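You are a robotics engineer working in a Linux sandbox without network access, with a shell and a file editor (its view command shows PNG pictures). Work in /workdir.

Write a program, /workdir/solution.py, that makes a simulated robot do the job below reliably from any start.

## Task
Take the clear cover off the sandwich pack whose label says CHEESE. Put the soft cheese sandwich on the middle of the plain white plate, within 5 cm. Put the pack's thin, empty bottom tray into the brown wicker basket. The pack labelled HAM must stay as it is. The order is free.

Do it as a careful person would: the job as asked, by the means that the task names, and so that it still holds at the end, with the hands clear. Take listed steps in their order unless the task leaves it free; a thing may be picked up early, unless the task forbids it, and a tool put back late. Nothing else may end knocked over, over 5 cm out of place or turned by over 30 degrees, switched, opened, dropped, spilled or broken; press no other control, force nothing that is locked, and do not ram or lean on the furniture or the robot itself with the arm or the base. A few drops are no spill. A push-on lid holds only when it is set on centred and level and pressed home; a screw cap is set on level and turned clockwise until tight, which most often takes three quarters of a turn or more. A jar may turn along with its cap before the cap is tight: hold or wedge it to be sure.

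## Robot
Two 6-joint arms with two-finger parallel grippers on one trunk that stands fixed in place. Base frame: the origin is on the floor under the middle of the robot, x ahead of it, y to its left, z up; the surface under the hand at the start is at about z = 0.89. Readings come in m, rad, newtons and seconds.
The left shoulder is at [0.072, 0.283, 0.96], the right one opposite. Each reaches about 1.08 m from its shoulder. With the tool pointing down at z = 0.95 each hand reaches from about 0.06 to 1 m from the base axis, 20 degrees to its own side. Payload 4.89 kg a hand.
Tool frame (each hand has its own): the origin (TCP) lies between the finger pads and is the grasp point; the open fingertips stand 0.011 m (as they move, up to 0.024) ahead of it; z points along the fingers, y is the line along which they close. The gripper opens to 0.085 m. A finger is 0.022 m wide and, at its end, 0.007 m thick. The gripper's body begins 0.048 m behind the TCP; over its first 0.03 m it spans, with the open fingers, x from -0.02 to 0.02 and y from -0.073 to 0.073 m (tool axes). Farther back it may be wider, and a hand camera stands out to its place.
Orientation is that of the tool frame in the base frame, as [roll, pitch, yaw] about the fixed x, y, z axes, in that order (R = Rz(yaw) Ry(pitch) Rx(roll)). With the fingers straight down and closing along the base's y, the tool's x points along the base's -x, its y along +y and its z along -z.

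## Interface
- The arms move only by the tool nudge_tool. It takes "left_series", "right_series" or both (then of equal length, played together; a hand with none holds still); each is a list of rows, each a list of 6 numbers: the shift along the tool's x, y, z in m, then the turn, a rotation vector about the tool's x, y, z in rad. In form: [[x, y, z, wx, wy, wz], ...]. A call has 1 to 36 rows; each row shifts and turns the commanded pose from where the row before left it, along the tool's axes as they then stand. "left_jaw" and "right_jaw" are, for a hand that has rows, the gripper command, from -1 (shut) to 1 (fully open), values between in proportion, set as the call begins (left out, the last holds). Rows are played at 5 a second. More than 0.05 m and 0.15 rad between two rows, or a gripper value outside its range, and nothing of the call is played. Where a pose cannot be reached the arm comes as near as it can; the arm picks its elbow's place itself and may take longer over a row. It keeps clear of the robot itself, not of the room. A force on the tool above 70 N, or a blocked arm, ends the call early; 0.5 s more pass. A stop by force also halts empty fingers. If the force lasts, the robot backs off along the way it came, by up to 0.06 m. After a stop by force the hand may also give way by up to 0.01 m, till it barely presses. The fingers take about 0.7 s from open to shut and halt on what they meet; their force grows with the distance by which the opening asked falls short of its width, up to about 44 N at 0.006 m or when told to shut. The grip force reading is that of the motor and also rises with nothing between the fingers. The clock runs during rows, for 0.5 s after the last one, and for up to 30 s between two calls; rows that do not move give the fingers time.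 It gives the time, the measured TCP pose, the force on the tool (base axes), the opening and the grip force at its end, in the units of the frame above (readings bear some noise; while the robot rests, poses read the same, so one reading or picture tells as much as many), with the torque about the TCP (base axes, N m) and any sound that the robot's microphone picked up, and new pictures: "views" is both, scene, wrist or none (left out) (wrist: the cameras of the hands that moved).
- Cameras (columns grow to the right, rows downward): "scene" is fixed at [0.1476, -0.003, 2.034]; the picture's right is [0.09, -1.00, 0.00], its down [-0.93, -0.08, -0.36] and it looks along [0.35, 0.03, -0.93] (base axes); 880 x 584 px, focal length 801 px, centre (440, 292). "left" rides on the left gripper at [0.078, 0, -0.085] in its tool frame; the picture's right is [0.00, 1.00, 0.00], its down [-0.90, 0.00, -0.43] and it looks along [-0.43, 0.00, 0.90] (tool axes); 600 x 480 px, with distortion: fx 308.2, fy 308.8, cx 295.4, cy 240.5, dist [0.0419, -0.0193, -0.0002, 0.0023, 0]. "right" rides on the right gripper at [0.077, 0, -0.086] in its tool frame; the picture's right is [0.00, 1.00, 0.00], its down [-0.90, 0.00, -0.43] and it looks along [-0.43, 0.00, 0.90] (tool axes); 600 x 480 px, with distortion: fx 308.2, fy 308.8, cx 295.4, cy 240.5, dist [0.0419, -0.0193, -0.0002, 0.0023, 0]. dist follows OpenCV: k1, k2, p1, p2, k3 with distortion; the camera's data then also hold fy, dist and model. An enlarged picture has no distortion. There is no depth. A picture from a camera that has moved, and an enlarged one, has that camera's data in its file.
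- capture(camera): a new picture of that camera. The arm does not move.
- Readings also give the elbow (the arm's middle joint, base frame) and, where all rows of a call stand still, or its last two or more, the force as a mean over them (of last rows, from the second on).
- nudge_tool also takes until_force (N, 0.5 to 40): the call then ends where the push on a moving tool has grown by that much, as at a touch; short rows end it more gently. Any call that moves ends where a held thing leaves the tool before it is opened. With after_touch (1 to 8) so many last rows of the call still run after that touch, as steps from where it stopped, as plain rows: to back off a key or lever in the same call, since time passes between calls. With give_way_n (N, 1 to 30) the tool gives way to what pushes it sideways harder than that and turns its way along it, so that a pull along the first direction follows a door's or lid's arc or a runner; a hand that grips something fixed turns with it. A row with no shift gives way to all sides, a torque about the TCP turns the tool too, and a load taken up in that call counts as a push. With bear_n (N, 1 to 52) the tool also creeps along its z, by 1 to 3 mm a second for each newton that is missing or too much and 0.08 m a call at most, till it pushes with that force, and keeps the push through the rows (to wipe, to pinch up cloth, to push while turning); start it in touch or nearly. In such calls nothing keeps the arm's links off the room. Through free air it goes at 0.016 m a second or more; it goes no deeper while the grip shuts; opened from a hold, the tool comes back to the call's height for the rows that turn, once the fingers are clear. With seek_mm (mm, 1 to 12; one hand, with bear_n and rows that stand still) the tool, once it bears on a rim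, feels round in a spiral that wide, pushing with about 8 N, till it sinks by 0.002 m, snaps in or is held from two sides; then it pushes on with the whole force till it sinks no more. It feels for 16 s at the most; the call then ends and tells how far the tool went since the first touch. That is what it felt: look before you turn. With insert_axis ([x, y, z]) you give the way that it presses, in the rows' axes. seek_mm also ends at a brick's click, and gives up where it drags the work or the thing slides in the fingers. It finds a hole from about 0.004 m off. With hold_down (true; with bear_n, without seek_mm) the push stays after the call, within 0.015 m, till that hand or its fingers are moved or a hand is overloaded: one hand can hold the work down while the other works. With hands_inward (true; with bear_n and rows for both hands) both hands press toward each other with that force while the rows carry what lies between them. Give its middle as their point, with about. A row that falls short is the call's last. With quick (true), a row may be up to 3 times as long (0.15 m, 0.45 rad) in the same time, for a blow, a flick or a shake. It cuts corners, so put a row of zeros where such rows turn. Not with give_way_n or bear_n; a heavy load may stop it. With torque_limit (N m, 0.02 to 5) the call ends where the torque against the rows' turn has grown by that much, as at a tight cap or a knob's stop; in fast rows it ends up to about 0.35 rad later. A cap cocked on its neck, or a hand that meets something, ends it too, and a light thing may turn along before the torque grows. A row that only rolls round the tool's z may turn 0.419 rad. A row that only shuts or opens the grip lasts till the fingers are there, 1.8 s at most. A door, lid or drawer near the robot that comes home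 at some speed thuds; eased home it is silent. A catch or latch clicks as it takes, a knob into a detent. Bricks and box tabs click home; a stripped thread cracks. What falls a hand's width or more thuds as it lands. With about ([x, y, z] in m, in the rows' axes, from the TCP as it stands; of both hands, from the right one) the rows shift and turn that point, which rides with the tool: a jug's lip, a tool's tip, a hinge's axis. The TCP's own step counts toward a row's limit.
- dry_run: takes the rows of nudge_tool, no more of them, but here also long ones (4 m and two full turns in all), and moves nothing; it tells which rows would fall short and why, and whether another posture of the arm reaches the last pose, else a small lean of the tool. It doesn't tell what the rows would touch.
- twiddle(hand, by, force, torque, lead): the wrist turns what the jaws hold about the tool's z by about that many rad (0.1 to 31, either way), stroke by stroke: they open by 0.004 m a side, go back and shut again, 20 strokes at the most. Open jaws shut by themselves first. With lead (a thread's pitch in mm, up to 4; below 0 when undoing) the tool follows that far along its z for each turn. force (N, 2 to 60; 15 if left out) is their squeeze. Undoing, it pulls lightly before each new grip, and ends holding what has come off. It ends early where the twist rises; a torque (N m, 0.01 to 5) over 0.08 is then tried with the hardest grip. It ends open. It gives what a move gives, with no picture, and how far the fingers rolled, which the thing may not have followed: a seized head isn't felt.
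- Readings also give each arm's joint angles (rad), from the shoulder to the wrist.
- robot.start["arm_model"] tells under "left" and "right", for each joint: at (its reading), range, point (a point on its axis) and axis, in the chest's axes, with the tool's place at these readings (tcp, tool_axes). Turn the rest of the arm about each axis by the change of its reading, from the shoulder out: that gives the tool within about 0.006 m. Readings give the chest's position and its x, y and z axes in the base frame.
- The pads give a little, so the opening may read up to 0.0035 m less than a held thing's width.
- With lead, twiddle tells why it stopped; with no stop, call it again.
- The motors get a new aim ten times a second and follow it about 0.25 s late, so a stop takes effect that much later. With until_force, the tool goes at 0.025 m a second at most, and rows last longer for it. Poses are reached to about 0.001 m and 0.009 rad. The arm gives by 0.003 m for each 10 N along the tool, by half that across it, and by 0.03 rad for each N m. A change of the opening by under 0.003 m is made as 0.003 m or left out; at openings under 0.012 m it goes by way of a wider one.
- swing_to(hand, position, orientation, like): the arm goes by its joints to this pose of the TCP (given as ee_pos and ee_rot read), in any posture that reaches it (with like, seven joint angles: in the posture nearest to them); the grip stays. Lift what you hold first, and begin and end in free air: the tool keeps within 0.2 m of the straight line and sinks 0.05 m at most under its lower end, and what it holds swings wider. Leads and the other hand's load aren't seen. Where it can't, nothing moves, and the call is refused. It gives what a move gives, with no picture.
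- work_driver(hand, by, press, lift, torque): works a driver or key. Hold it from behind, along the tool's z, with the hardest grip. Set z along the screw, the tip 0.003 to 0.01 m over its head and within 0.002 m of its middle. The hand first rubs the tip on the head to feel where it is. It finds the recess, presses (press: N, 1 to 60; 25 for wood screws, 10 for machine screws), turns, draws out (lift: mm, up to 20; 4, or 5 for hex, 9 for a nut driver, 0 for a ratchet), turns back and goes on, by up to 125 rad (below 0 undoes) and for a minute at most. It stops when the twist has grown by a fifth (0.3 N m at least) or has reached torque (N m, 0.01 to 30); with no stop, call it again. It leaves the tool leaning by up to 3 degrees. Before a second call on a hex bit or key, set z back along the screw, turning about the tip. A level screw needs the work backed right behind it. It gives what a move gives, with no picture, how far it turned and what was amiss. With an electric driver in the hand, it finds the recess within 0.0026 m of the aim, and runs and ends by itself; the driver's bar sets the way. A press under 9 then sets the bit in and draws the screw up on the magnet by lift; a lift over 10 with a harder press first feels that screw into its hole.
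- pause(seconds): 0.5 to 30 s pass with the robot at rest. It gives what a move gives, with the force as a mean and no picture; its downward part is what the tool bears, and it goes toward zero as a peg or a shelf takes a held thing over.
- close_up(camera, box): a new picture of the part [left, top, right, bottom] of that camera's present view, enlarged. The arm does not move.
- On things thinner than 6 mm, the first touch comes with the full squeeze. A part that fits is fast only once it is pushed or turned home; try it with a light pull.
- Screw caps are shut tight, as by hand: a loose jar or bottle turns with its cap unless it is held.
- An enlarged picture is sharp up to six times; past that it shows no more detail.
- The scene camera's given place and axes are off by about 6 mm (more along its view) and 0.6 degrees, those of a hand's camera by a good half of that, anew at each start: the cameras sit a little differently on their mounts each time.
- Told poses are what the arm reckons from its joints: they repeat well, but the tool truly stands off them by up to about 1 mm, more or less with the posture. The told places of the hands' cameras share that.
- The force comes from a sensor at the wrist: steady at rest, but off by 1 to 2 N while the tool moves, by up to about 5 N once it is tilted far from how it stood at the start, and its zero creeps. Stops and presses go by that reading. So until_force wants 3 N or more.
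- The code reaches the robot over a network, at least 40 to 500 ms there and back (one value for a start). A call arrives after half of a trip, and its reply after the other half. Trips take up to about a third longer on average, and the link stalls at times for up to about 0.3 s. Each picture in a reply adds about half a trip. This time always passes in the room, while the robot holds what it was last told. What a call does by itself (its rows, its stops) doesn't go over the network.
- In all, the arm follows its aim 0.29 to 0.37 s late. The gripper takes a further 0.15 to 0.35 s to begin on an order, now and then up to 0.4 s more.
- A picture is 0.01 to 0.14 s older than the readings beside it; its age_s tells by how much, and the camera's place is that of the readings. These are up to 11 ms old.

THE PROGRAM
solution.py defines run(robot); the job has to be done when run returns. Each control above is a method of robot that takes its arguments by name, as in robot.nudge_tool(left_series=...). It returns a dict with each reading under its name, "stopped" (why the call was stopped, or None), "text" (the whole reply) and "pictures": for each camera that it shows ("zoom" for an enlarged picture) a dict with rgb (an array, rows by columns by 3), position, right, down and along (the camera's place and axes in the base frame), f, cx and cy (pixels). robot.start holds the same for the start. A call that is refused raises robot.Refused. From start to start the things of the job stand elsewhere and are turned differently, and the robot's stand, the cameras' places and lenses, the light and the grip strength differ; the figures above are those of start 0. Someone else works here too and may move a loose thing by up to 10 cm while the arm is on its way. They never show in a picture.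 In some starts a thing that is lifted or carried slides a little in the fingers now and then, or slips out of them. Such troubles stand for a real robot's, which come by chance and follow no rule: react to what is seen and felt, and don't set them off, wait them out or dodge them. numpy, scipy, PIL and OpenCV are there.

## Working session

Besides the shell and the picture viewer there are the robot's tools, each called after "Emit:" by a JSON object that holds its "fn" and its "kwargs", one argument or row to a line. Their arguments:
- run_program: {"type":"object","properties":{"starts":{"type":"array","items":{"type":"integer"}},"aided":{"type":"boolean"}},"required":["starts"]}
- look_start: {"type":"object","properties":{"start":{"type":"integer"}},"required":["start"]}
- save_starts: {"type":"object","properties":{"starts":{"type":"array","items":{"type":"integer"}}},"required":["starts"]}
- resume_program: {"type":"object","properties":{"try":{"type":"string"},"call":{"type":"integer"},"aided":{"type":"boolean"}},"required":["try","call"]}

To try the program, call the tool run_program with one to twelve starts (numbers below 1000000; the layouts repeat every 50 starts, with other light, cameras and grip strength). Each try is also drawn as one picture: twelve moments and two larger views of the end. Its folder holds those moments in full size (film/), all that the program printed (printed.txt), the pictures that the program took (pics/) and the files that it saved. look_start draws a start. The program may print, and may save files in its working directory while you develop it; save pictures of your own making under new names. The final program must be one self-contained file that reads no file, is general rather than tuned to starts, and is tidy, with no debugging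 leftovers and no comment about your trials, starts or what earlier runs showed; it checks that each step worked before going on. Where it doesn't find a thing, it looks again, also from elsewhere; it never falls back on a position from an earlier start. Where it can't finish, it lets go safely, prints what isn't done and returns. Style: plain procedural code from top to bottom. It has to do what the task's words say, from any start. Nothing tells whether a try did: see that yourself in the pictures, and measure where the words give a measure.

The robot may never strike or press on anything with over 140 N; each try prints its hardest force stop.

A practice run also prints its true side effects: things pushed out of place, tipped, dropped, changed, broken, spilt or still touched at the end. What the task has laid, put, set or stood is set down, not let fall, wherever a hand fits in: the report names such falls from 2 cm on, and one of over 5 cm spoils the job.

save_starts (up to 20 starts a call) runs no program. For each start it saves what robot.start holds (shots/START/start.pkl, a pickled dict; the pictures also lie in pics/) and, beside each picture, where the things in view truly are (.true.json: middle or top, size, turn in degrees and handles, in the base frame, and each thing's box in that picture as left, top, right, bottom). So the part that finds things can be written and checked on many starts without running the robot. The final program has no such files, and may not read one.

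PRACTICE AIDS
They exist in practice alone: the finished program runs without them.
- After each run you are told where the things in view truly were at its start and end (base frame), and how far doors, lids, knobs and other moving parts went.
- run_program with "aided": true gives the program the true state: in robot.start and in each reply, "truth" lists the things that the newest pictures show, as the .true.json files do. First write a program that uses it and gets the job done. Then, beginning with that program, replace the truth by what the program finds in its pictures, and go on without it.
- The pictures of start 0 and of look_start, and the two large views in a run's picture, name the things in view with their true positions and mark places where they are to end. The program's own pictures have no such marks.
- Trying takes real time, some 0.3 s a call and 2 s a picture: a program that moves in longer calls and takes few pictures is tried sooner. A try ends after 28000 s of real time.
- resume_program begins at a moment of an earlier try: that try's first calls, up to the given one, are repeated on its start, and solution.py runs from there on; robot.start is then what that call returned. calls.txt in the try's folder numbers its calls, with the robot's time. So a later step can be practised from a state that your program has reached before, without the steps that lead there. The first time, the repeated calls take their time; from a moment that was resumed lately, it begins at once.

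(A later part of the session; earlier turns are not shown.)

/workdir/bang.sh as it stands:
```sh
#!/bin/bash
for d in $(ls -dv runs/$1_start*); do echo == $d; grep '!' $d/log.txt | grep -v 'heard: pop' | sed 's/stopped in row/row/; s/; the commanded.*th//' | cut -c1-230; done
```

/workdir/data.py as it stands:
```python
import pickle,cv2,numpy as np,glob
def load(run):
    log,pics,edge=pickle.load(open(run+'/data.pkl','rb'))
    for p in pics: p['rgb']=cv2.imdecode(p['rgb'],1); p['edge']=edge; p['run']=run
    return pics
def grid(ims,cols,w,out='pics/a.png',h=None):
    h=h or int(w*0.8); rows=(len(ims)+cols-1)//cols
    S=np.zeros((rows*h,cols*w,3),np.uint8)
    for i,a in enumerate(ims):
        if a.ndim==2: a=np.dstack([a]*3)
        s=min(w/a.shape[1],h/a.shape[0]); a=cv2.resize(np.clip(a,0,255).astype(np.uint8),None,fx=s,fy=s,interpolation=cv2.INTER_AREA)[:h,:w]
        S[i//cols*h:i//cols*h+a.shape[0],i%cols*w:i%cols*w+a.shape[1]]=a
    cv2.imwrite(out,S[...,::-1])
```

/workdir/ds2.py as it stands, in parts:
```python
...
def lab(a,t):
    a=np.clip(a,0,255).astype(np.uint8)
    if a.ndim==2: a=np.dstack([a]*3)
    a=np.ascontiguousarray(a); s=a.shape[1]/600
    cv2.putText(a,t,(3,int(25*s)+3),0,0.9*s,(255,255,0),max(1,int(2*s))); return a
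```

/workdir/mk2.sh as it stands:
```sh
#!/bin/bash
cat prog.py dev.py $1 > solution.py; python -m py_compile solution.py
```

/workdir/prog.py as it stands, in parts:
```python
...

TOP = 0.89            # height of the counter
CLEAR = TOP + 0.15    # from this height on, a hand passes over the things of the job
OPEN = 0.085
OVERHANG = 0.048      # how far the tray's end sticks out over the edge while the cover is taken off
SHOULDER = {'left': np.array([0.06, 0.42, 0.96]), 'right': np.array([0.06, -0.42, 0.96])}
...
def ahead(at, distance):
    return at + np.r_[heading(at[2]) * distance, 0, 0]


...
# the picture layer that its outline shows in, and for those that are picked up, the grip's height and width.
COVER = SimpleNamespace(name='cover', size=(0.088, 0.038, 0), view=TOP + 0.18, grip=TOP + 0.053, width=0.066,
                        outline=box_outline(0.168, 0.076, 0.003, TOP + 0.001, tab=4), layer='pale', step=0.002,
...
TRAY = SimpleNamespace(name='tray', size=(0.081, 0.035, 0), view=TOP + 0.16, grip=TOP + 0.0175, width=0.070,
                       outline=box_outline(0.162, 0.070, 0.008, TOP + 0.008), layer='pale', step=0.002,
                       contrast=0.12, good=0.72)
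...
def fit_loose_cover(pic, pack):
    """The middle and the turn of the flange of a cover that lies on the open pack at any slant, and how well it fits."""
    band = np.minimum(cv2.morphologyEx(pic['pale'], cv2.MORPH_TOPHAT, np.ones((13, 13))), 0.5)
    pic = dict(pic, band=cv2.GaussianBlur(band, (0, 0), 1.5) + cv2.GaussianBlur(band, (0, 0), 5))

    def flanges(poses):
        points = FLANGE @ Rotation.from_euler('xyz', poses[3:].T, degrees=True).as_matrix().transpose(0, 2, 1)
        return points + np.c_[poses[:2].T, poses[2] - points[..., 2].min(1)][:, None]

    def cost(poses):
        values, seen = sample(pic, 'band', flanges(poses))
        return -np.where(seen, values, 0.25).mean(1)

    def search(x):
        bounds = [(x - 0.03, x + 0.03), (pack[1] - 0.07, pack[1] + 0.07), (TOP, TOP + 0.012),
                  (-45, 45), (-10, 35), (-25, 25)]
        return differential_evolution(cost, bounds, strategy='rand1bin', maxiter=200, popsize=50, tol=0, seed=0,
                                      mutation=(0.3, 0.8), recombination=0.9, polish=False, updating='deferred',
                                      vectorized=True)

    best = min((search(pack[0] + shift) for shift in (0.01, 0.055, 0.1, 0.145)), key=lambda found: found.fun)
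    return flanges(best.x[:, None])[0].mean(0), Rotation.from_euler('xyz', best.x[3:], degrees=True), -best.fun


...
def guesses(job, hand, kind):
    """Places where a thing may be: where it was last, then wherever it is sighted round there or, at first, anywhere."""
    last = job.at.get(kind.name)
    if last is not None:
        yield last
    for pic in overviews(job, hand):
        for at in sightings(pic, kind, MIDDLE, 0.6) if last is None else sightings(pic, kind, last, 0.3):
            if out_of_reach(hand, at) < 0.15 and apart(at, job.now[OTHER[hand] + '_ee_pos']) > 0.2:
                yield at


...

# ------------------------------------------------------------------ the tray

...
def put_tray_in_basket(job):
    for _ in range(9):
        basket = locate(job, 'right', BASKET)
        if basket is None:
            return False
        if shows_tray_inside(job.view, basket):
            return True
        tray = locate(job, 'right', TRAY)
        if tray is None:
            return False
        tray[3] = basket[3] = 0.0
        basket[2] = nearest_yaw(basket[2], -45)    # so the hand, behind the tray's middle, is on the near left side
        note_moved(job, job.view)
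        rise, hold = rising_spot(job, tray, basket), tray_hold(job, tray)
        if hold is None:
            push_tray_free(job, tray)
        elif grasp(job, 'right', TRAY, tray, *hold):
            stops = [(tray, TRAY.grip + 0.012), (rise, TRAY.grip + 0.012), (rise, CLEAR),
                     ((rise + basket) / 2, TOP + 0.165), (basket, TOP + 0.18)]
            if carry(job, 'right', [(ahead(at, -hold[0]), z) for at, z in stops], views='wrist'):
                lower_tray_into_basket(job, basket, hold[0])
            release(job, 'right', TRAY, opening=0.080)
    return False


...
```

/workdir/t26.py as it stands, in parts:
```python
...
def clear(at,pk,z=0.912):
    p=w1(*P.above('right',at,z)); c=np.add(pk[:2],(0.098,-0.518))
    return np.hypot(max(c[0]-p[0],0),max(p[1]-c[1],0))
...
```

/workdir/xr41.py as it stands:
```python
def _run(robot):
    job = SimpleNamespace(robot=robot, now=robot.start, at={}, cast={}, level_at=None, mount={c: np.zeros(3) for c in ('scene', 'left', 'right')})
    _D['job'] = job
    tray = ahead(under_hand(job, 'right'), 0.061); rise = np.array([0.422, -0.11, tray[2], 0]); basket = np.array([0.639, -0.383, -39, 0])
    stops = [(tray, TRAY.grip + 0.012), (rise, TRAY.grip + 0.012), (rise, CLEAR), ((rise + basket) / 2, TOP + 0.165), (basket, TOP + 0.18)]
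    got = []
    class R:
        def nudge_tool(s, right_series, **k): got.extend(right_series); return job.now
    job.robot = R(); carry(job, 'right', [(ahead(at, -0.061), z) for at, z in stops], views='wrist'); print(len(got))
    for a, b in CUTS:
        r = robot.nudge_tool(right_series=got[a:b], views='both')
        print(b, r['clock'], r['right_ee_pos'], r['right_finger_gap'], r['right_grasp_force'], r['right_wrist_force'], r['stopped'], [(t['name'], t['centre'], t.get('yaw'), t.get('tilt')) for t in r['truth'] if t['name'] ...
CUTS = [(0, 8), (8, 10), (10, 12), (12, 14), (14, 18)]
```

View /tmp/a.png

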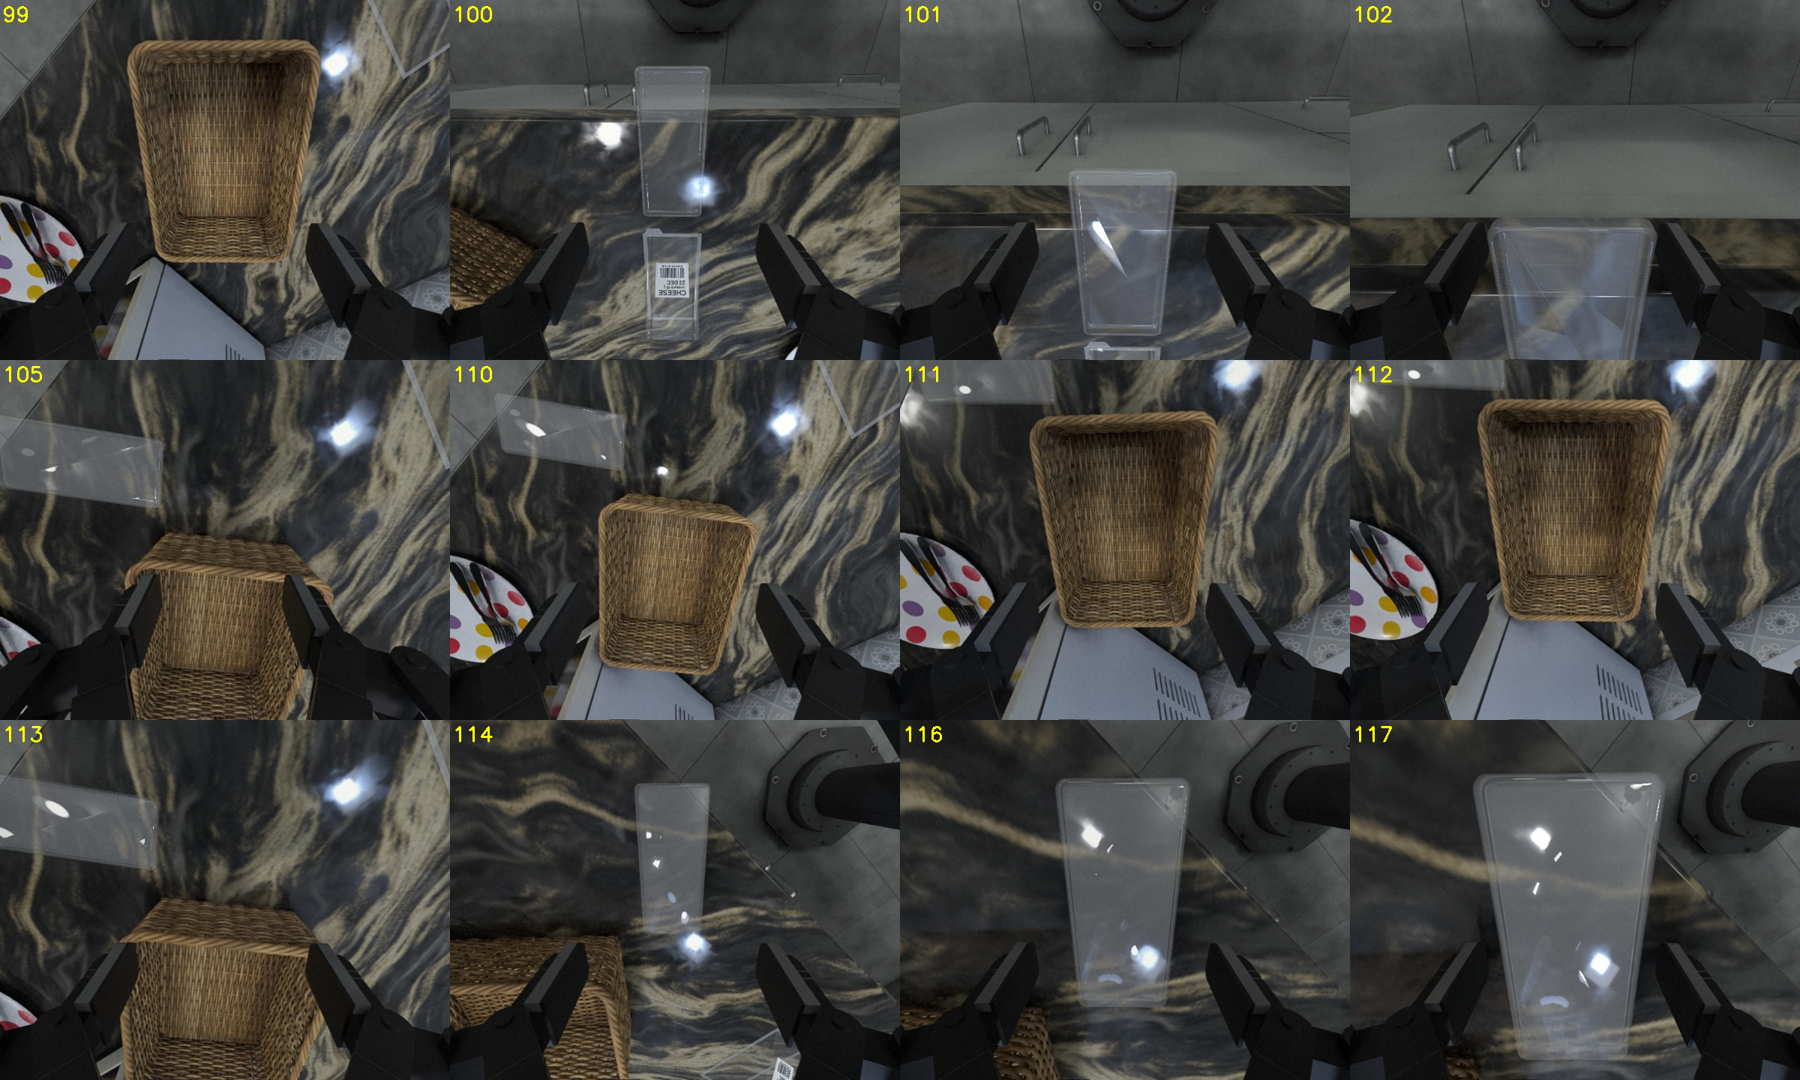

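```bash
cd /workdir; cat > t29.py <<'E'
import pickle,glob,numpy as np
for r in open('/tmp/nat.txt').read().split()+['runs/055_start41']:
    if r[5:8]<'042' or r[5:8] in ('043',): continue
    log,PP,_=pickle.load(open(r+'/data.pkl','rb'))[:3]
    out=[]
    for p in PP:
        if 'put_tray_in_basket' in p['tag'] and 'carry' in p['tag'] and p['cam']=='right':
            t=p['K'].get('sandwich pack'); z=p['position'][2]-0.087
            out.append('%.0f/%s'%(1000*(t['centre'][2]-z),t.get('tilt')))
    if out: print(r[5:8],r[14:],' '.join(out),end=' || ')
E
python3 t29.py; python3 - <<'E'
from ds2 import *
from PIL import Image
import glob
f=sorted(glob.glob('runs/057_start41/pics/*_right.png'))
ims=[lab(np.array(Image.open(x).convert('RGB')),x[-13:-10]) for x in f[:3]]
Image.fromarray(np.hstack(ims)).save('/tmp/c.png')
E
```

```text
042 24 3/1 4/1 || 042 28 4/1 2/0 || 042 36 5/1 3/1 || 042 52 -10/10 -9/9 || 042 60 -0/2 -1/2 || 042 8 2/1 2/0 || 044 15 -0/2 -1/3 || 046 0 2/0 3/1 3/0 || 046 14 2/1 3/1 || 046 21 4/1 3/1 || 046 24 0/3 2/2 || 046 3 3/0 4/1 || 046 5 3/1 4/1 || 046 9 4/1 2/0 4/0 || 047 100 3/1 2/1 || 047 101 -166/0 || 047 102 -1/3 -5/6 || 047 103 -10/11 -9/11 || 047 104 -3/4 -1/3 || 047 105 -2/4 -2/4 || 047 106 0/3 1/2 || 047 107 -4/5 -5/5 || 047 108 3/1 3/1 || 047 109 -3/4 -3/4 || 047 110 2/1 2/1 || 047 111 4/1 3/1 || 048 101 9/3 9/3 || 048 102 -165/0 -155/0 || 048 106 7/6 7/6 || 049 112 3/0 4/0 || 049 113 0/2 -1/3 0/2 || 049 114 2/0 3/0 || 049 115 3/1 4/1 || 049 116 3/1 4/1 || 049 117 4/1 3/1 || 049 118 8/6 5/2 || 049 119 3/1 2/0 || 049 120 4/1 3/0 || 049 121 3/0 3/1 || 049 122 4/1 3/1 || 049 123 -1/4 -2/4 || 050 124 -5/8 -119/0 || 050 125 2/0 3/0 3/0 2/1 || 050 126 3/0 3/0 || 050 127 3/1 2/1 || 050 128 2/0 2/0 || 050 129 -169/0 || 050 130 -3/4 -2/4 || 050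 131 2/0 3/0 || 050 132 3/0 4/0 || 050 133 3/1 4/0 || 050 134 2/1 2/0 || 050 135 3/1 3/1 || 051 125 3/1 2/0 || 052 151 4/1 4/1 || 052 153 4/0 3/0 || 052 156 0/2 1/1 || 052 157 -2/3 -1/3 || 052 159 3/0 3/1 || 052 160 4/0 4/0 || 052 161 4/0 3/0 || 052 171 -1/3 -1/3 || 052 173 -10/11 -10/11 || 052 175 2/0 4/0 || 052 184 -1/2 -118/0 || 052 186 -8/9 -7/9 || 055 41 -170/0 || 
```

View /tmp/c.png

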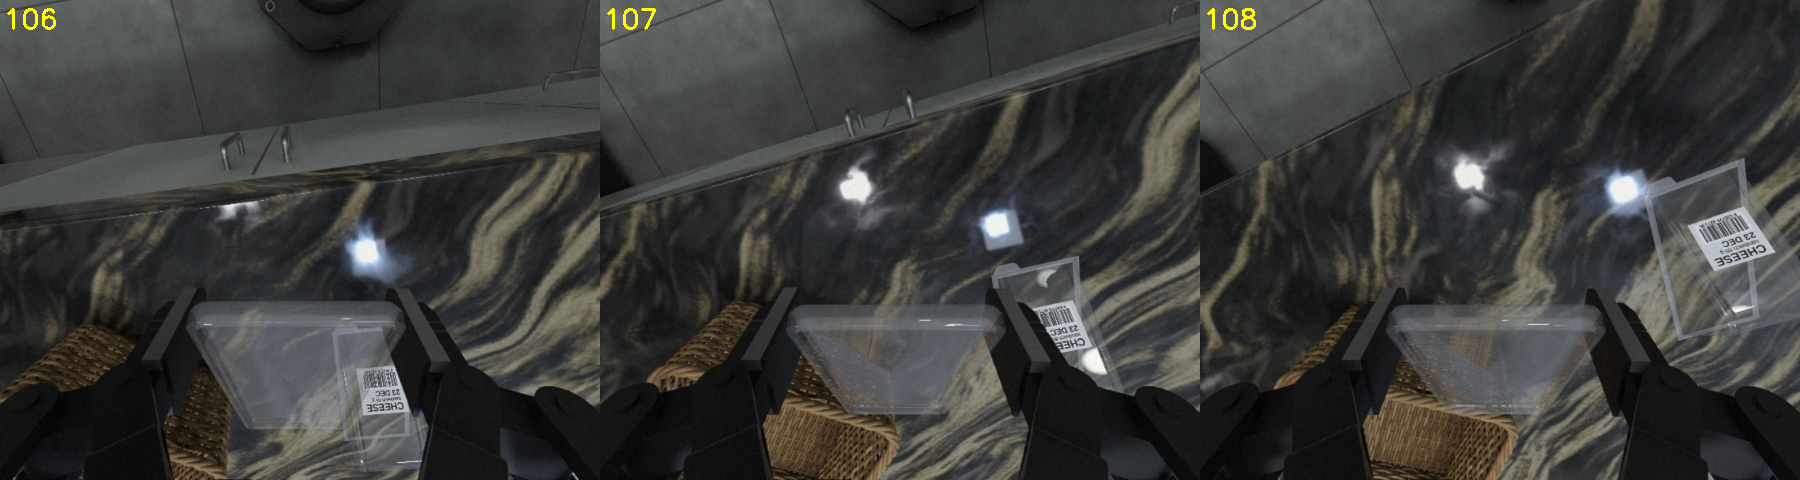

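```bash
cd /workdir; sed -i 's/^CUTS.*/CUTS = [(k, k + 1) for k in range(8)]/' xr41.py; sed -i "s/if t\['name'\] in ('sandwich pack', 'wicker basket')/if t['name'] in ('sandwich pack',)/" xr41.py; ./mk2.sh xr41.py
```

```text
(no output)
```

Emit:
{"fn": "resume_program", "kwargs": {
  "try": "054_start41",
  "call": 78,
  "aided": true
}}

```text
start 41: the program ran to its end; ended at 200 s after 8 calls; force stops 0; side effects: pack is still touched; picture: runs/058_start41/film.png
truly, at the start (base frame, m): sandwich pack middle [0.62, -0.1, 0.894], turned -90.0 degrees; cheese sandwich middle [0.619, -0.1, 0.915]; side plate middle [0.793, 0.18, 0.9], turned -55.0 degrees; wicker basket middle [0.639, -0.383, 0.939], turned -39.0 degrees; sandwich pack cover middle [0.616, -0.1, 0.939], turned -90.0 degrees
truly, at the end (base frame, m): sandwich pack middle [0.467, -0.164, 1.044], turned -98.0 degrees; cheese sandwich middle [0.797, 0.179, 0.918]; side plate middle [0.793, 0.18, 0.9], turned -55.0 degrees; wicker basket middle [0.639, -0.383, 0.939], turned -39.0 degrees; sandwich pack cover middle [0.625, -0.1, 0.93], turned -90.0 degrees; mug middle [0.72, 0.615, 0.937], turned -140.0 degrees; sandwich pack cover middle [0.756, 0.485, 0.939], turned -96.0 degrees; ham sandwich middle [0.76, 0.485, 0.916]
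17
1 191.1 [0.3714, -0.1007, 0.9197] 0.0697 18.1 [0.1, -0.2, 0.2] None [('sandwich pack', [0.433, -0.1, 0.922], -90.0, 0)]
2 192.3 [0.3605, -0.11, 0.9193] 0.0697 17.8 [0.6, 0.8, 0.0] None [('sandwich pack', [0.422, -0.11, 0.921], -90.0, 0)]
3 193.5 [0.3606, -0.1099, 0.9494] 0.0697 17.7 [0.4, -0.5, 0.1] None [('sandwich pack', [0.422, -0.11, 0.951], -90.0, 0)]
4 194.8 [0.361, -0.1097, 0.9798] 0.0697 17.9 [0.0, 0.0, -0.5] None [('sandwich pack', [0.423, -0.109, 0.982], -90.0, 0)]
5 196.0 [0.3609, -0.1097, 1.0102] 0.0697 17.9 [0.1, 0.0, -0.1] None [('sandwich pack', [0.423, -0.109, 1.012], -90.0, 0)]
6 197.2 [0.3608, -0.1099, 1.0396] 0.0697 17.8 [-0.1, -0.3, -0.7] None [('sandwich pack', [0.422, -0.11, 1.041], -90.0, 0)]
7 198.4 [0.3835, -0.1329, 1.0431] 0.0697 17.8 [-0.1, 0.2, -0.2] None [('sandwich pack', [0.445, -0.136, 1.042], -94.0, 3)]
8 199.7 [0.4058, -0.1562, 1.0459] 0.0697 18.1 [0.6, -0.1, 0.1] None [('sandwich pack', [0.467, -0.164, 1.044], -98.0, 3)]
```

```bash
cd /workdir; python3 - <<'E'
s=open('prog.py').read()
def rep(a,b,n=1):
    global s
    assert s.count(a)==n,(s.count(a),a)
    s=s.replace(a,b)
rep('''OPEN = 0.085
''','''OVER_RIM = TOP + 0.21  # at this height, even a tray that droops in the fingers passes over the basket's rim
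OPEN = 0.085
''')
rep('''            stops = [(tray, TRAY.grip + 0.012), (rise, TRAY.grip + 0.012), (rise, CLEAR),
                     ((rise + basket) / 2, TOP + 0.165), (basket, TOP + 0.18)]
''','''            stops = [(tray, TRAY.grip + 0.012), (rise, TRAY.grip + 0.012), (rise, OVER_RIM),
                     ((rise + basket) / 2, OVER_RIM), (basket, OVER_RIM)]
''')
i=s.index('# ------------------------------------------------------------------ the tray')
s=s[:i]+s[i:].replace('TOP + 0.18','OVER_RIM')
rep('''TOP = 0.89            # height of the counter
CLEAR = TOP + 0.15    # from''','''TOP = 0.89             # height of the counter
CLEAR = TOP + 0.15     # from''')
rep('OVERHANG = 0.048      #','OVERHANG = 0.048       #')
rep('''    """The middle and the turn of the flange of a cover that lies on the open pack at any slant, and how well it fits."""''','''    """The middle and turn of the flange of a cover that lies on the open pack at any slant, and how well it fits."""''')
rep('''    """Places where a thing may be: where it was last, then wherever it is sighted round there or, at first, anywhere."""''','''    """Places where a thing may be: where it was last, then where it is sighted round there or, at first, anywhere."""''')
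open('prog.py','w').write(s)
E
sed -n '/^def lower_aslant/,/^# ---.*the job/p' prog.py; ./mk2.sh
```

```text
def lower_aslant(job, hold):
    """Where the forearm has met something on its right, sets the tray down with the wrist leaning away from that."""
    for lean in (0.17, 0.34):
        slant = Rotation.from_rotvec([-0.8 * lean, -0.6 * lean, 0])
        foot = hold + (0.04 * lean, -0.055 * lean, 0, 0)    # keeps the hand's body between the basket's walls
        high, low = [(position, slant * rotation) for position, rotation in
                     (above('right', foot, z) for z in (OVER_RIM, TRAY.grip + BASKET_FLOOR))]
        move(job, 'right', [above('right', under_hand(job, 'right'), CLEAR), high], 0.02)
        move(job, 'right', [low], 0.005, until_force=3.5)
        if not stopped_as(job, 'blocked'):
            break


def lower_tray_into_basket(job, basket, back):
    """With the tray over the basket, follows the basket if it has been moved and sets the tray on its floor."""
    for _ in range(5):
        seen, hold = spot(picture(job, 'right', job.now), BASKET, basket, 0.12), ahead(basket, -back)
        if seen is not None and same_pose(seen, basket, 0.008, 3):
            down = (carry(job, 'right', [(hold, TRAY.grip + 0.112)], views='wrist') and
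                    still_there(job, 'right', BASKET, basket) and
                    lower(job, 'right', hold, TRAY.grip + BASKET_FLOOR - 0.003, 0.018))
            if stopped_as(job, 'blocked') and holds(job, 'right'):
                lower_aslant(job, hold)
                return
            if down:
                return
            stops = [(under_hand(job, 'right'), OVER_RIM), (hold, OVER_RIM)]
        elif seen is not None:
            basket = job.at['basket'] = np.r_[seen[:2], nearest_yaw(seen[2], basket[2]), 0]
            stops = [(ahead(basket, -back), OVER_RIM)]
        else:
            stops = [(ahead(basket, -0.035), BASKET.view)]
        if not holds(job, 'right') or not carry(job, 'right', stops, views='wrist'):
            return
    if carry(job, 'right', [(ahead(basket, -back), OVER_RIM)]):
        lower(job, 'right', ahead(basket, -back), TRAY.grip, 0.02)


def put_tray_in_basket(job):
    for _ in range(9):
        basket = locate(job, 'right', BASKET)
        if basket is None:
            return False
        if shows_tray_inside(job.view, basket):
            return True
        tray = locate(job, 'right', TRAY)
        if tray is None:
            return False
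        tray[3] = basket[3] = 0.0
        basket[2] = nearest_yaw(basket[2], -45)    # so the hand, behind the tray's middle, is on the near left side
        note_moved(job, job.view)
        rise, hold = rising_spot(job, tray, basket), tray_hold(job, tray)
        if hold is None:
            push_tray_free(job, tray)
        elif grasp(job, 'right', TRAY, tray, *hold):
            stops = [(tray, TRAY.grip + 0.012), (rise, TRAY.grip + 0.012), (rise, OVER_RIM),
                     ((rise + basket) / 2, OVER_RIM), (basket, OVER_RIM)]
            if carry(job, 'right', [(ahead(at, -hold[0]), z) for at, z in stops], views='wrist'):
                lower_tray_into_basket(job, basket, hold[0])
            release(job, 'right', TRAY, opening=0.080)
    return False


# ------------------------------------------------------------------ the job
```

Emit:
{"fn": "run_program", "kwargs": {
  "starts": [140,141,191,142,143,144,145,146,147,148,149,178],
  "aided": true
}}

```text
start 140: the program ran to its end; ended at 202 s after 79 calls; force stops 0; side effects: none; picture: runs/059_start140/film.png
truly, at the start (base frame, m): sandwich pack middle [0.62, -0.1, 0.894], turned -90.0 degrees; cheese sandwich middle [0.619, -0.1, 0.915]; side plate middle [0.524, 0.255, 0.9], turned -131.0 degrees; wicker basket middle [0.816, -0.408, 0.939], turned 25.0 degrees; sandwich pack cover middle [0.616, -0.1, 0.939], turned -90.0 degrees
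truly, at the end (base frame, m): sandwich pack middle [0.817, -0.407, 0.9], turned -65.0 degrees; cheese sandwich middle [0.527, 0.252, 0.918]; side plate middle [0.524, 0.255, 0.9], turned -131.0 degrees; wicker basket middle [0.816, -0.408, 0.939], turned 25.0 degrees; fork middle [0.577, -0.741, 0.907], turned -37.0 degrees; fork middle [0.559, -0.765, 0.903], turned -34.0 degrees; mug middle [0.72, 0.615, 0.937], turned -140.0 degrees; sandwich pack cover middle [0.756, 0.485, 0.939], turned -96.0 degrees; spotted plate middle [0.55, -0.8, 0.899], turned -90.0 degrees; ham sandwich middle [0.76, 0.485, 0.916]
truly, parts that move: microwave door turns from 0 (shut) to 98 (open) degrees: 0 at the start, 0 to 0 on the way, 0 at the end; top drawer slides from 0 (shut) to 380 (open) mm: 0 at the start, 0 to 0 on the way, 0 at the end
The job is done.

start 141: the program ran to its end; ended at 203 s after 80 calls; force stops 0; side effects: none; picture: runs/059_start141/film.png
truly, at the start (base frame, m): sandwich pack middle [0.62, -0.1, 0.894], turned -90.0 degrees; cheese sandwich middle [0.619, -0.1, 0.915]; side plate middle [0.793, 0.18, 0.9], turned -55.0 degrees; wicker basket middle [0.639, -0.383, 0.939], turned -39.0 degrees
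truly, at the end (base frame, m): sandwich pack middle [0.638, -0.381, 0.9], turned -129.0 degrees; cheese sandwich middle [0.795, 0.178, 0.918]; side plate middle [0.793, 0.18, 0.9], turned -55.0 degrees; wicker basket middle [0.639, -0.383, 0.939], turned -39.0 degrees; fork middle [0.577, -0.741, 0.907], turned -37.0 degrees; fork middle [0.559, -0.765, 0.903], turned -34.0 degrees; mug middle [0.72, 0.615, 0.937], turned -140.0 degrees; sandwich pack cover middle [0.756, 0.485, 0.939], turned -96.0 degrees; spotted plate middle [0.55, -0.8, 0.899], turned -90.0 degrees; ham sandwich middle [0.76, 0.485, 0.916]
truly, parts that move: microwave door turns from 0 (shut) to 98 (open) degrees: 0 at the start, 0 to 0 on the way, 0 at the end
The job is done.

start 191: the program ran to its end; ended at 198 s after 77 calls; force stops 0; side effects: none; picture: runs/059_start191/film.png
truly, at the start (base frame, m): sandwich pack middle [0.62, -0.1, 0.894], turned -90.0 degrees; cheese sandwich middle [0.619, -0.1, 0.915]; side plate middle [0.793, 0.18, 0.9], turned -55.0 degrees; wicker basket middle [0.639, -0.383, 0.939], turned -39.0 degrees; sandwich pack cover middle [0.616, -0.1, 0.939], turned -90.0 degrees
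truly, at the end (base frame, m): sandwich pack middle [0.64, -0.386, 0.9], turned -129.0 degrees; cheese sandwich middle [0.794, 0.181, 0.918]; side plate middle [0.793, 0.18, 0.9], turned -55.0 degrees; wicker basket middle [0.639, -0.383, 0.939], turned -39.0 degrees; fork middle [0.577, -0.741, 0.907], turned -37.0 degrees; fork middle [0.559, -0.765, 0.903], turned -34.0 degrees; mug middle [0.72, 0.615, 0.937], turned -140.0 degrees; sandwich pack cover middle [0.756, 0.485, 0.939], turned -96.0 degrees; spotted plate middle [0.55, -0.8, 0.899], turned -90.0 degrees; ham sandwich middle [0.76, 0.485, 0.916]
The job is done.

start 142: the program ran to its end; ended at 220 s after 78 calls; force stops 0; side effects: none; picture: runs/059_start142/film.png
truly, at the start (base frame, m): sandwich pack middle [0.67, -0.15, 0.894], turned -90.0 degrees; cheese sandwich middle [0.669, -0.15, 0.915]; side plate middle [0.861, 0.132, 0.9], turned -49.0 degrees; wicker basket middle [0.711, -0.428, 0.939], turned 7.0 degrees
truly, at the end (base frame, m): sandwich pack middle [0.712, -0.428, 0.9], turned -83.0 degrees; cheese sandwich middle [0.865, 0.131, 0.918]; side plate middle [0.861, 0.132, 0.9], turned -49.0 degrees; wicker basket middle [0.711, -0.428, 0.939], turned 7.0 degrees
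truly, parts that move: microwave door turns from 0 (shut) to 98 (open) degrees: 0 at the start, 0 to 0 on the way, 0 at the end
The job is done.

start 143: the program ran to its end; ended at 189 s after 79 calls; force stops 0; side effects: none; picture: runs/059_start143/film.png
truly, at the start (base frame, m): sandwich pack middle [0.62, -0.15, 0.894], turned -90.0 degrees; cheese sandwich middle [0.619, -0.151, 0.915]; side plate middle [0.792, 0.083, 0.9], turned -132.0 degrees; wicker basket middle [0.654, -0.395, 0.939], turned 139.0 degrees; sandwich pack cover middle [0.616, -0.15, 0.939], turned -90.0 degrees
truly, at the end (base frame, m): sandwich pack middle [0.655, -0.395, 0.9], turned -131.0 degrees; cheese sandwich middle [0.796, 0.081, 0.918]; side plate middle [0.792, 0.083, 0.9], turned -132.0 degrees; wicker basket middle [0.654, -0.395, 0.939], turned 139.0 degrees; mug middle [0.72, 0.565, 0.937], turned -140.0 degrees; sandwich pack cover middle [0.756, 0.435, 0.939], turned -96.0 degrees; fork middle [0.577, -0.791, 0.907], turned -37.0 degrees; ham sandwich middle [0.76, 0.435, 0.916]
The job is done.

start 144: the program ran to its end; ended at 192 s after 79 calls; force stops 0; side effects: none; picture: runs/059_start144/film.png
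truly, at the start (base frame, m): sandwich pack middle [0.57, -0.1, 0.894], turned -90.0 degrees; cheese sandwich middle [0.569, -0.101, 0.915]; side plate middle [0.501, 0.147, 0.9], turned 161.0 degrees; wicker basket middle [0.846, -0.341, 0.939], turned 46.0 degrees; sandwich pack cover middle [0.566, -0.1, 0.939], turned -90.0 degrees
truly, at the end (base frame, m): sandwich pack middle [0.848, -0.34, 0.9], turned 136.0 degrees; cheese sandwich middle [0.505, 0.146, 0.918]; side plate middle [0.501, 0.147, 0.9], turned 161.0 degrees; wicker basket middle [0.846, -0.341, 0.939], turned 46.0 degrees; fork middle [0.527, -0.741, 0.907], turned -37.0 degrees; sandwich pack cover middle [0.706, 0.485, 0.939], turned -96.0 degrees; mug middle [0.67, 0.615, 0.937], turned -140.0 degrees; fork middle [0.508, -0.765, 0.903], turned -34.0 degrees; ham sandwich middle [0.71, 0.485, 0.916]; sandwich pack middle [0.71, 0.485, 0.894], turned -96.0 degrees; spotted plate middle [0.5, -0.8, 0.899], turned -90.0 degrees; microwave door middle [0.675, -0.802, 1.043], turned to 0.0 degrees (shut 0.0, open 98.0)
truly, parts that move: microwave door turns from 0 (shut) to 98 (open) degrees: 0 at the start, 0 to 0 on the way, 0 at the end
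The job is done.

start 145: the program ran to its end; ended at 214 s after 89 calls; force stops 0; side effects: none; picture: runs/059_start145/film.png
truly, at the start (base frame, m): sandwich pack middle [0.57, -0.1, 0.894], turned -90.0 degrees; cheese sandwich middle [0.569, -0.101, 0.915]; side plate middle [0.515, 0.06, 0.9], turned -87.0 degrees; wicker basket middle [0.804, -0.32, 0.939], turned 65.0 degrees; sandwich pack cover middle [0.566, -0.1, 0.939], turned -90.0 degrees
truly, at the end (base frame, m): sandwich pack middle [0.804, -0.318, 0.9], turned 155.0 degrees; cheese sandwich middle [0.52, 0.06, 0.918]; side plate middle [0.515, 0.06, 0.9], turned -87.0 degrees; wicker basket middle [0.804, -0.32, 0.939], turned 65.0 degrees; fork middle [0.527, -0.741, 0.907], turned -37.0 degrees; sandwich pack cover middle [0.706, 0.485, 0.939], turned -96.0 degrees; mug middle [0.67, 0.615, 0.937], turned -140.0 degrees; fork middle [0.508, -0.765, 0.903], turned -34.0 degrees; ham sandwich middle [0.71, 0.485, 0.916]; sandwich pack middle [0.71, 0.485, 0.894], turned -96.0 degrees; spotted plate middle [0.5, -0.8, 0.899], turned -90.0 degrees; microwave door middle [0.675, -0.802, 1.043], turned to 0.0 degrees (shut 0.0, open 98.0)
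truly, parts that move: microwave door turns from 0 (shut) to 98 (open) degrees: 0 at the start, 0 to 0 on the way, 0 at the end
The job is done.

start 146: the program ran to its end; ended at 214 s after 78 calls; force stops 0; side effects: none; picture: runs/059_start146/film.png
truly, at the start (base frame, m): sandwich pack middle [0.62, -0.1, 0.894], turned -90.0 degrees; cheese sandwich middle [0.619, -0.1, 0.915]; side plate middle [0.641, 0.129, 0.9], turned -115.0 degrees; wicker basket middle [0.887, -0.399, 0.939], turned -163.0 degrees
truly, at the end (base frame, m): sandwich pack middle [0.889, -0.4, 0.9], turned -72.0 degrees; cheese sandwich middle [0.644, 0.129, 0.918]; side plate middle [0.641, 0.129, 0.9], turned -115.0 degrees; wicker basket middle [0.887, -0.399, 0.939], turned -163.0 degrees; fork middle [0.577, -0.741, 0.907], turned -37.0 degrees; fork middle [0.559, -0.765, 0.903], turned -34.0 degrees; mug middle [0.72, 0.615, 0.937], turned -140.0 degrees; sandwich pack cover middle [0.756, 0.485, 0.939], turned -96.0 degrees; spotted plate middle [0.55, -0.8, 0.899], turned -90.0 degrees; ham sandwich middle [0.76, 0.485, 0.916]
truly, parts that move: microwave door turns from 0 (shut) to 98 (open) degrees: 0 at the start, 0 to 0 on the way, 0 at the end
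The job is done.

start 147: the program ran to its end; ended at 196 s after 76 calls; force stops 0; side effects: none; picture: runs/059_start147/film.png
truly, at the start (base frame, m): sandwich pack middle [0.57, -0.05, 0.894], turned -90.0 degrees; cheese sandwich middle [0.569, -0.051, 0.915]; side plate middle [0.749, 0.255, 0.9], turned -153.0 degrees; wicker basket middle [0.676, -0.367, 0.939], turned 31.0 degrees; sandwich pack cover middle [0.566, -0.05, 0.939], turned -90.0 degrees
truly, at the end (base frame, m): sandwich pack middle [0.677, -0.368, 0.9], turned -59.0 degrees; cheese sandwich middle [0.752, 0.253, 0.918]; side plate middle [0.749, 0.255, 0.9], turned -153.0 degrees; wicker basket middle [0.676, -0.367, 0.939], turned 31.0 degrees; fork middle [0.527, -0.691, 0.907], turned -37.0 degrees; fork middle [0.508, -0.715, 0.903], turned -34.0 degrees; spotted plate middle [0.5, -0.75, 0.899], turned -90.0 degrees; sandwich pack cover middle [0.706, 0.535, 0.939], turned -96.0 degrees; ham sandwich middle [0.71, 0.535, 0.916]; microwave door middle [0.675, -0.752, 1.043], turned to 0.0 degrees (shut 0.0, open 98.0); mug middle [0.67, 0.665, 0.937], turned -140.0 degrees; sandwich pack middle [0.71, 0.535, 0.894], turned -96.0 degrees
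truly, parts that move: microwave door turns from 0 (shut) to 98 (open) degrees: 0 at the start, 0 to 0 on the way, 0 at the end
The job is done.

start 148: the program ran to its end; ended at 211 s after 77 calls; force stops 0; side effects: none; picture: runs/059_start148/film.png
truly, at the start (base frame, m): sandwich pack middle [0.67, -0.05, 0.894], turned -90.0 degrees; cheese sandwich middle [0.669, -0.051, 0.915]; side plate middle [0.562, 0.304, 0.9], turned -174.0 degrees; wicker basket middle [0.706, -0.365, 0.939], turned 36.0 degrees; sandwich pack cover middle [0.666, -0.05, 0.939], turned -90.0 degrees
truly, at the end (base frame, m): sandwich pack middle [0.706, -0.365, 0.9], turned -54.0 degrees; cheese sandwich middle [0.564, 0.304, 0.918]; side plate middle [0.562, 0.304, 0.9], turned -174.0 degrees; wicker basket middle [0.706, -0.365, 0.939], turned 36.0 degrees; fork middle [0.627, -0.691, 0.907], turned -37.0 degrees; fork middle [0.608, -0.715, 0.903], turned -34.0 degrees; spotted plate middle [0.6, -0.75, 0.899], turned -90.0 degrees
truly, parts that move: microwave door turns from 0 (shut) to 98 (open) degrees: 0 at the start, 0 to 0 on the way, 0 at the end; top drawer slides from 0 (shut) to 380 (open) mm: 0 at the start, 0 to 0 on the way, 0 at the end
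The job is done.

start 149: the program ran to its end; ended at 226 s after 80 calls; force stops 0; side effects: none; picture: runs/059_start149/film.png
truly, at the start (base frame, m): sandwich pack middle [0.62, -0.05, 0.894], turned -90.0 degrees; cheese sandwich middle [0.619, -0.05, 0.915]; side plate middle [0.671, 0.213, 0.9], turned 171.0 degrees; wicker basket middle [0.917, -0.33, 0.939], turned 66.0 degrees; sandwich pack cover middle [0.616, -0.05, 0.939], turned -90.0 degrees
truly, at the end (base frame, m): sandwich pack middle [0.919, -0.324, 0.9], turned 155.0 degrees; cheese sandwich middle [0.675, 0.213, 0.918]; side plate middle [0.671, 0.213, 0.9], turned 171.0 degrees; wicker basket middle [0.917, -0.33, 0.939], turned 66.0 degrees; fork middle [0.577, -0.691, 0.907], turned -37.0 degrees; fork middle [0.559, -0.715, 0.903], turned -34.0 degrees; spotted plate middle [0.55, -0.75, 0.899], turned -90.0 degrees; sandwich pack cover middle [0.756, 0.535, 0.939], turned -96.0 degrees; ham sandwich middle [0.76, 0.535, 0.916]
truly, parts that move: microwave door turns from 0 (shut) to 98 (open) degrees: 0 at the start, 0 to 0 on the way, 0 at the end
The job is done.

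start 178: the program ran to its end; ended at 183 s after 79 calls; force stops 0; side effects: none; picture: runs/059_start178/film.png
truly, at the start (base frame, m): sandwich pack middle [0.62, -0.1, 0.894], turned -90.0 degrees; cheese sandwich middle [0.619, -0.101, 0.915]; side plate middle [0.636, 0.173, 0.9], turned 120.0 degrees; wicker basket middle [0.808, -0.44, 0.939], turned 9.0 degrees; sandwich pack cover middle [0.616, -0.1, 0.939], turned -90.0 degrees
truly, at the end (base frame, m): sandwich pack middle [0.809, -0.441, 0.9], turned -80.0 degrees; cheese sandwich middle [0.639, 0.174, 0.918]; side plate middle [0.636, 0.173, 0.9], turned 120.0 degrees; wicker basket middle [0.808, -0.44, 0.939], turned 9.0 degrees; fork middle [0.577, -0.741, 0.907], turned -37.0 degrees; fork middle [0.558, -0.765, 0.903], turned -34.0 degrees; mug middle [0.72, 0.615, 0.937], turned -140.0 degrees; sandwich pack cover middle [0.756, 0.485, 0.939], turned -96.0 degrees; spotted plate middle [0.55, -0.8, 0.899], turned -90.0 degrees; ham sandwich middle [0.76, 0.485, 0.916]
truly, parts that move: microwave door turns from 0 (shut) to 98 (open) degrees: 0 at the start, 0 to 0 on the way, 0 at the end
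The job is done.
```

```bash
cd /workdir; ./bang.sh 059 | sed 's/L \[[^]]*\] [0-9.]* [0-9.-]* //' | cut -c1-200; ls -d runs/059* > /tmp/nat.txt; python3 t29.py; echo; grep -h "move<lower<lower_tray" runs/059*/log.txt | sed 's/L \[[^]]*\] [0-9.]* [0-9.-]* //' | cut -c1-150; python3 - <<'E'
from t26 import *
for B,pk in (((0.887,-0.399,17,0),(0.62,-0.1)),((0.816,-0.408,25,0),(0.62,-0.1)),((0.808,-0.44,9,0),(0.62,-0.1))): print(clear(P.ahead(np.array(B),-0.061),pk))
E
```

```text
== runs/059_start140
== runs/059_start141
== runs/059_start142
== runs/059_start143
 73  179.7 ! move<lower<lower_tray_into_basket<put_tray_in_basket R [0.609, -0.3556, 0.9489] 0.0633 0.0 row 15 (right hand): the held thing left the tool
 73  179.7 ! lower  False 
== runs/059_start144
== runs/059_start145
== runs/059_start146
== runs/059_start147
== runs/059_start148
== runs/059_start149
== runs/059_start178
== runs/059_start191
059 140 3/0 3/0 || 059 141 -0/2 -0/2 || 059 142 1/3 2/2 || 059 143 2/1 3/1 || 059 144 -6/4 2/0 || 059 145 4/0 3/1 || 059 146 5/1 5/1 || 059 147 0/2 2/2 || 059 148 3/1 4/1 || 059 149 -16/16 -9/9 || 059 178 3/1 2/0 || 059 191 3/1 4/1 || 055 41 -170/0 || 
 73  191.4 . move<lower<lower_tray_into_basket<put_tray_in_basket R [0.7619, -0.4323, 0.9125] 0.0699 19.6 stopped in row 22 (right hand): the force on
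 74  192.6 . move<lower<lower_tray_into_basket<put_tray_in_basket R [0.5921, -0.3428, 0.9133] 0.0701 20.1 stopped in row 22 (right hand): the force on
 72  208.6 . move<lower<lower_tray_into_basket<put_tray_in_basket R [0.6509, -0.4359, 0.9122] 0.0696 18.2 
 73  179.7 ! move<lower<lower_tray_into_basket<put_tray_in_basket R [0.609, -0.3556, 0.9489] 0.0633 0.0 stopped in row 15 (right hand): the held thing
 73  177.3 . move<lower<lower_tray_into_basket<put_tray_in_basket R [0.8898, -0.296, 0.9124] 0.0696 22.5 
 83  199.4 . move<lower<lower_tray_into_basket<put_tray_in_basket R [0.8307, -0.2633, 0.913] 0.07 23.9 
 72  202.3 . move<lower<lower_tray_into_basket<put_tray_in_basket R [0.83, -0.4187, 0.9125] 0.07 19.4 
 70  185.7 . move<lower<lower_tray_into_basket<put_tray_in_basket R [0.6256, -0.3982, 0.9121] 0.0696 15.7 
 71  199.5 . move<lower<lower_tray_into_basket<put_tray_in_basket R [0.6586, -0.4004, 0.9121] 0.0699 16.6 
 74  208.5 . move<lower<lower_tray_into_basket<put_tray_in_basket R [0.9434, -0.2692, 0.914] 0.0699 21.1 stopped in row 22 (right hand): the force on 
 73  173.6 . move<lower<lower_tray_into_basket<put_tray_in_basket R [0.7489, -0.4512, 0.9125] 0.0695 20.8 
 71  187.6 . move<lower<lower_tray_into_basket<put_tray_in_basket R [0.5926, -0.3472, 0.9125] 0.0696 18.4 
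0.09233267496427149
0.11354107334367602
0.11764255542524345
```

```bash
cd /workdir; cp prog.py solution.py; cp prog.py prog_v060.py; python3 -c "import solution"; md5sum solution.py
```

```text
915542f6f93c2131ba9a840036c28dfc  solution.py
```

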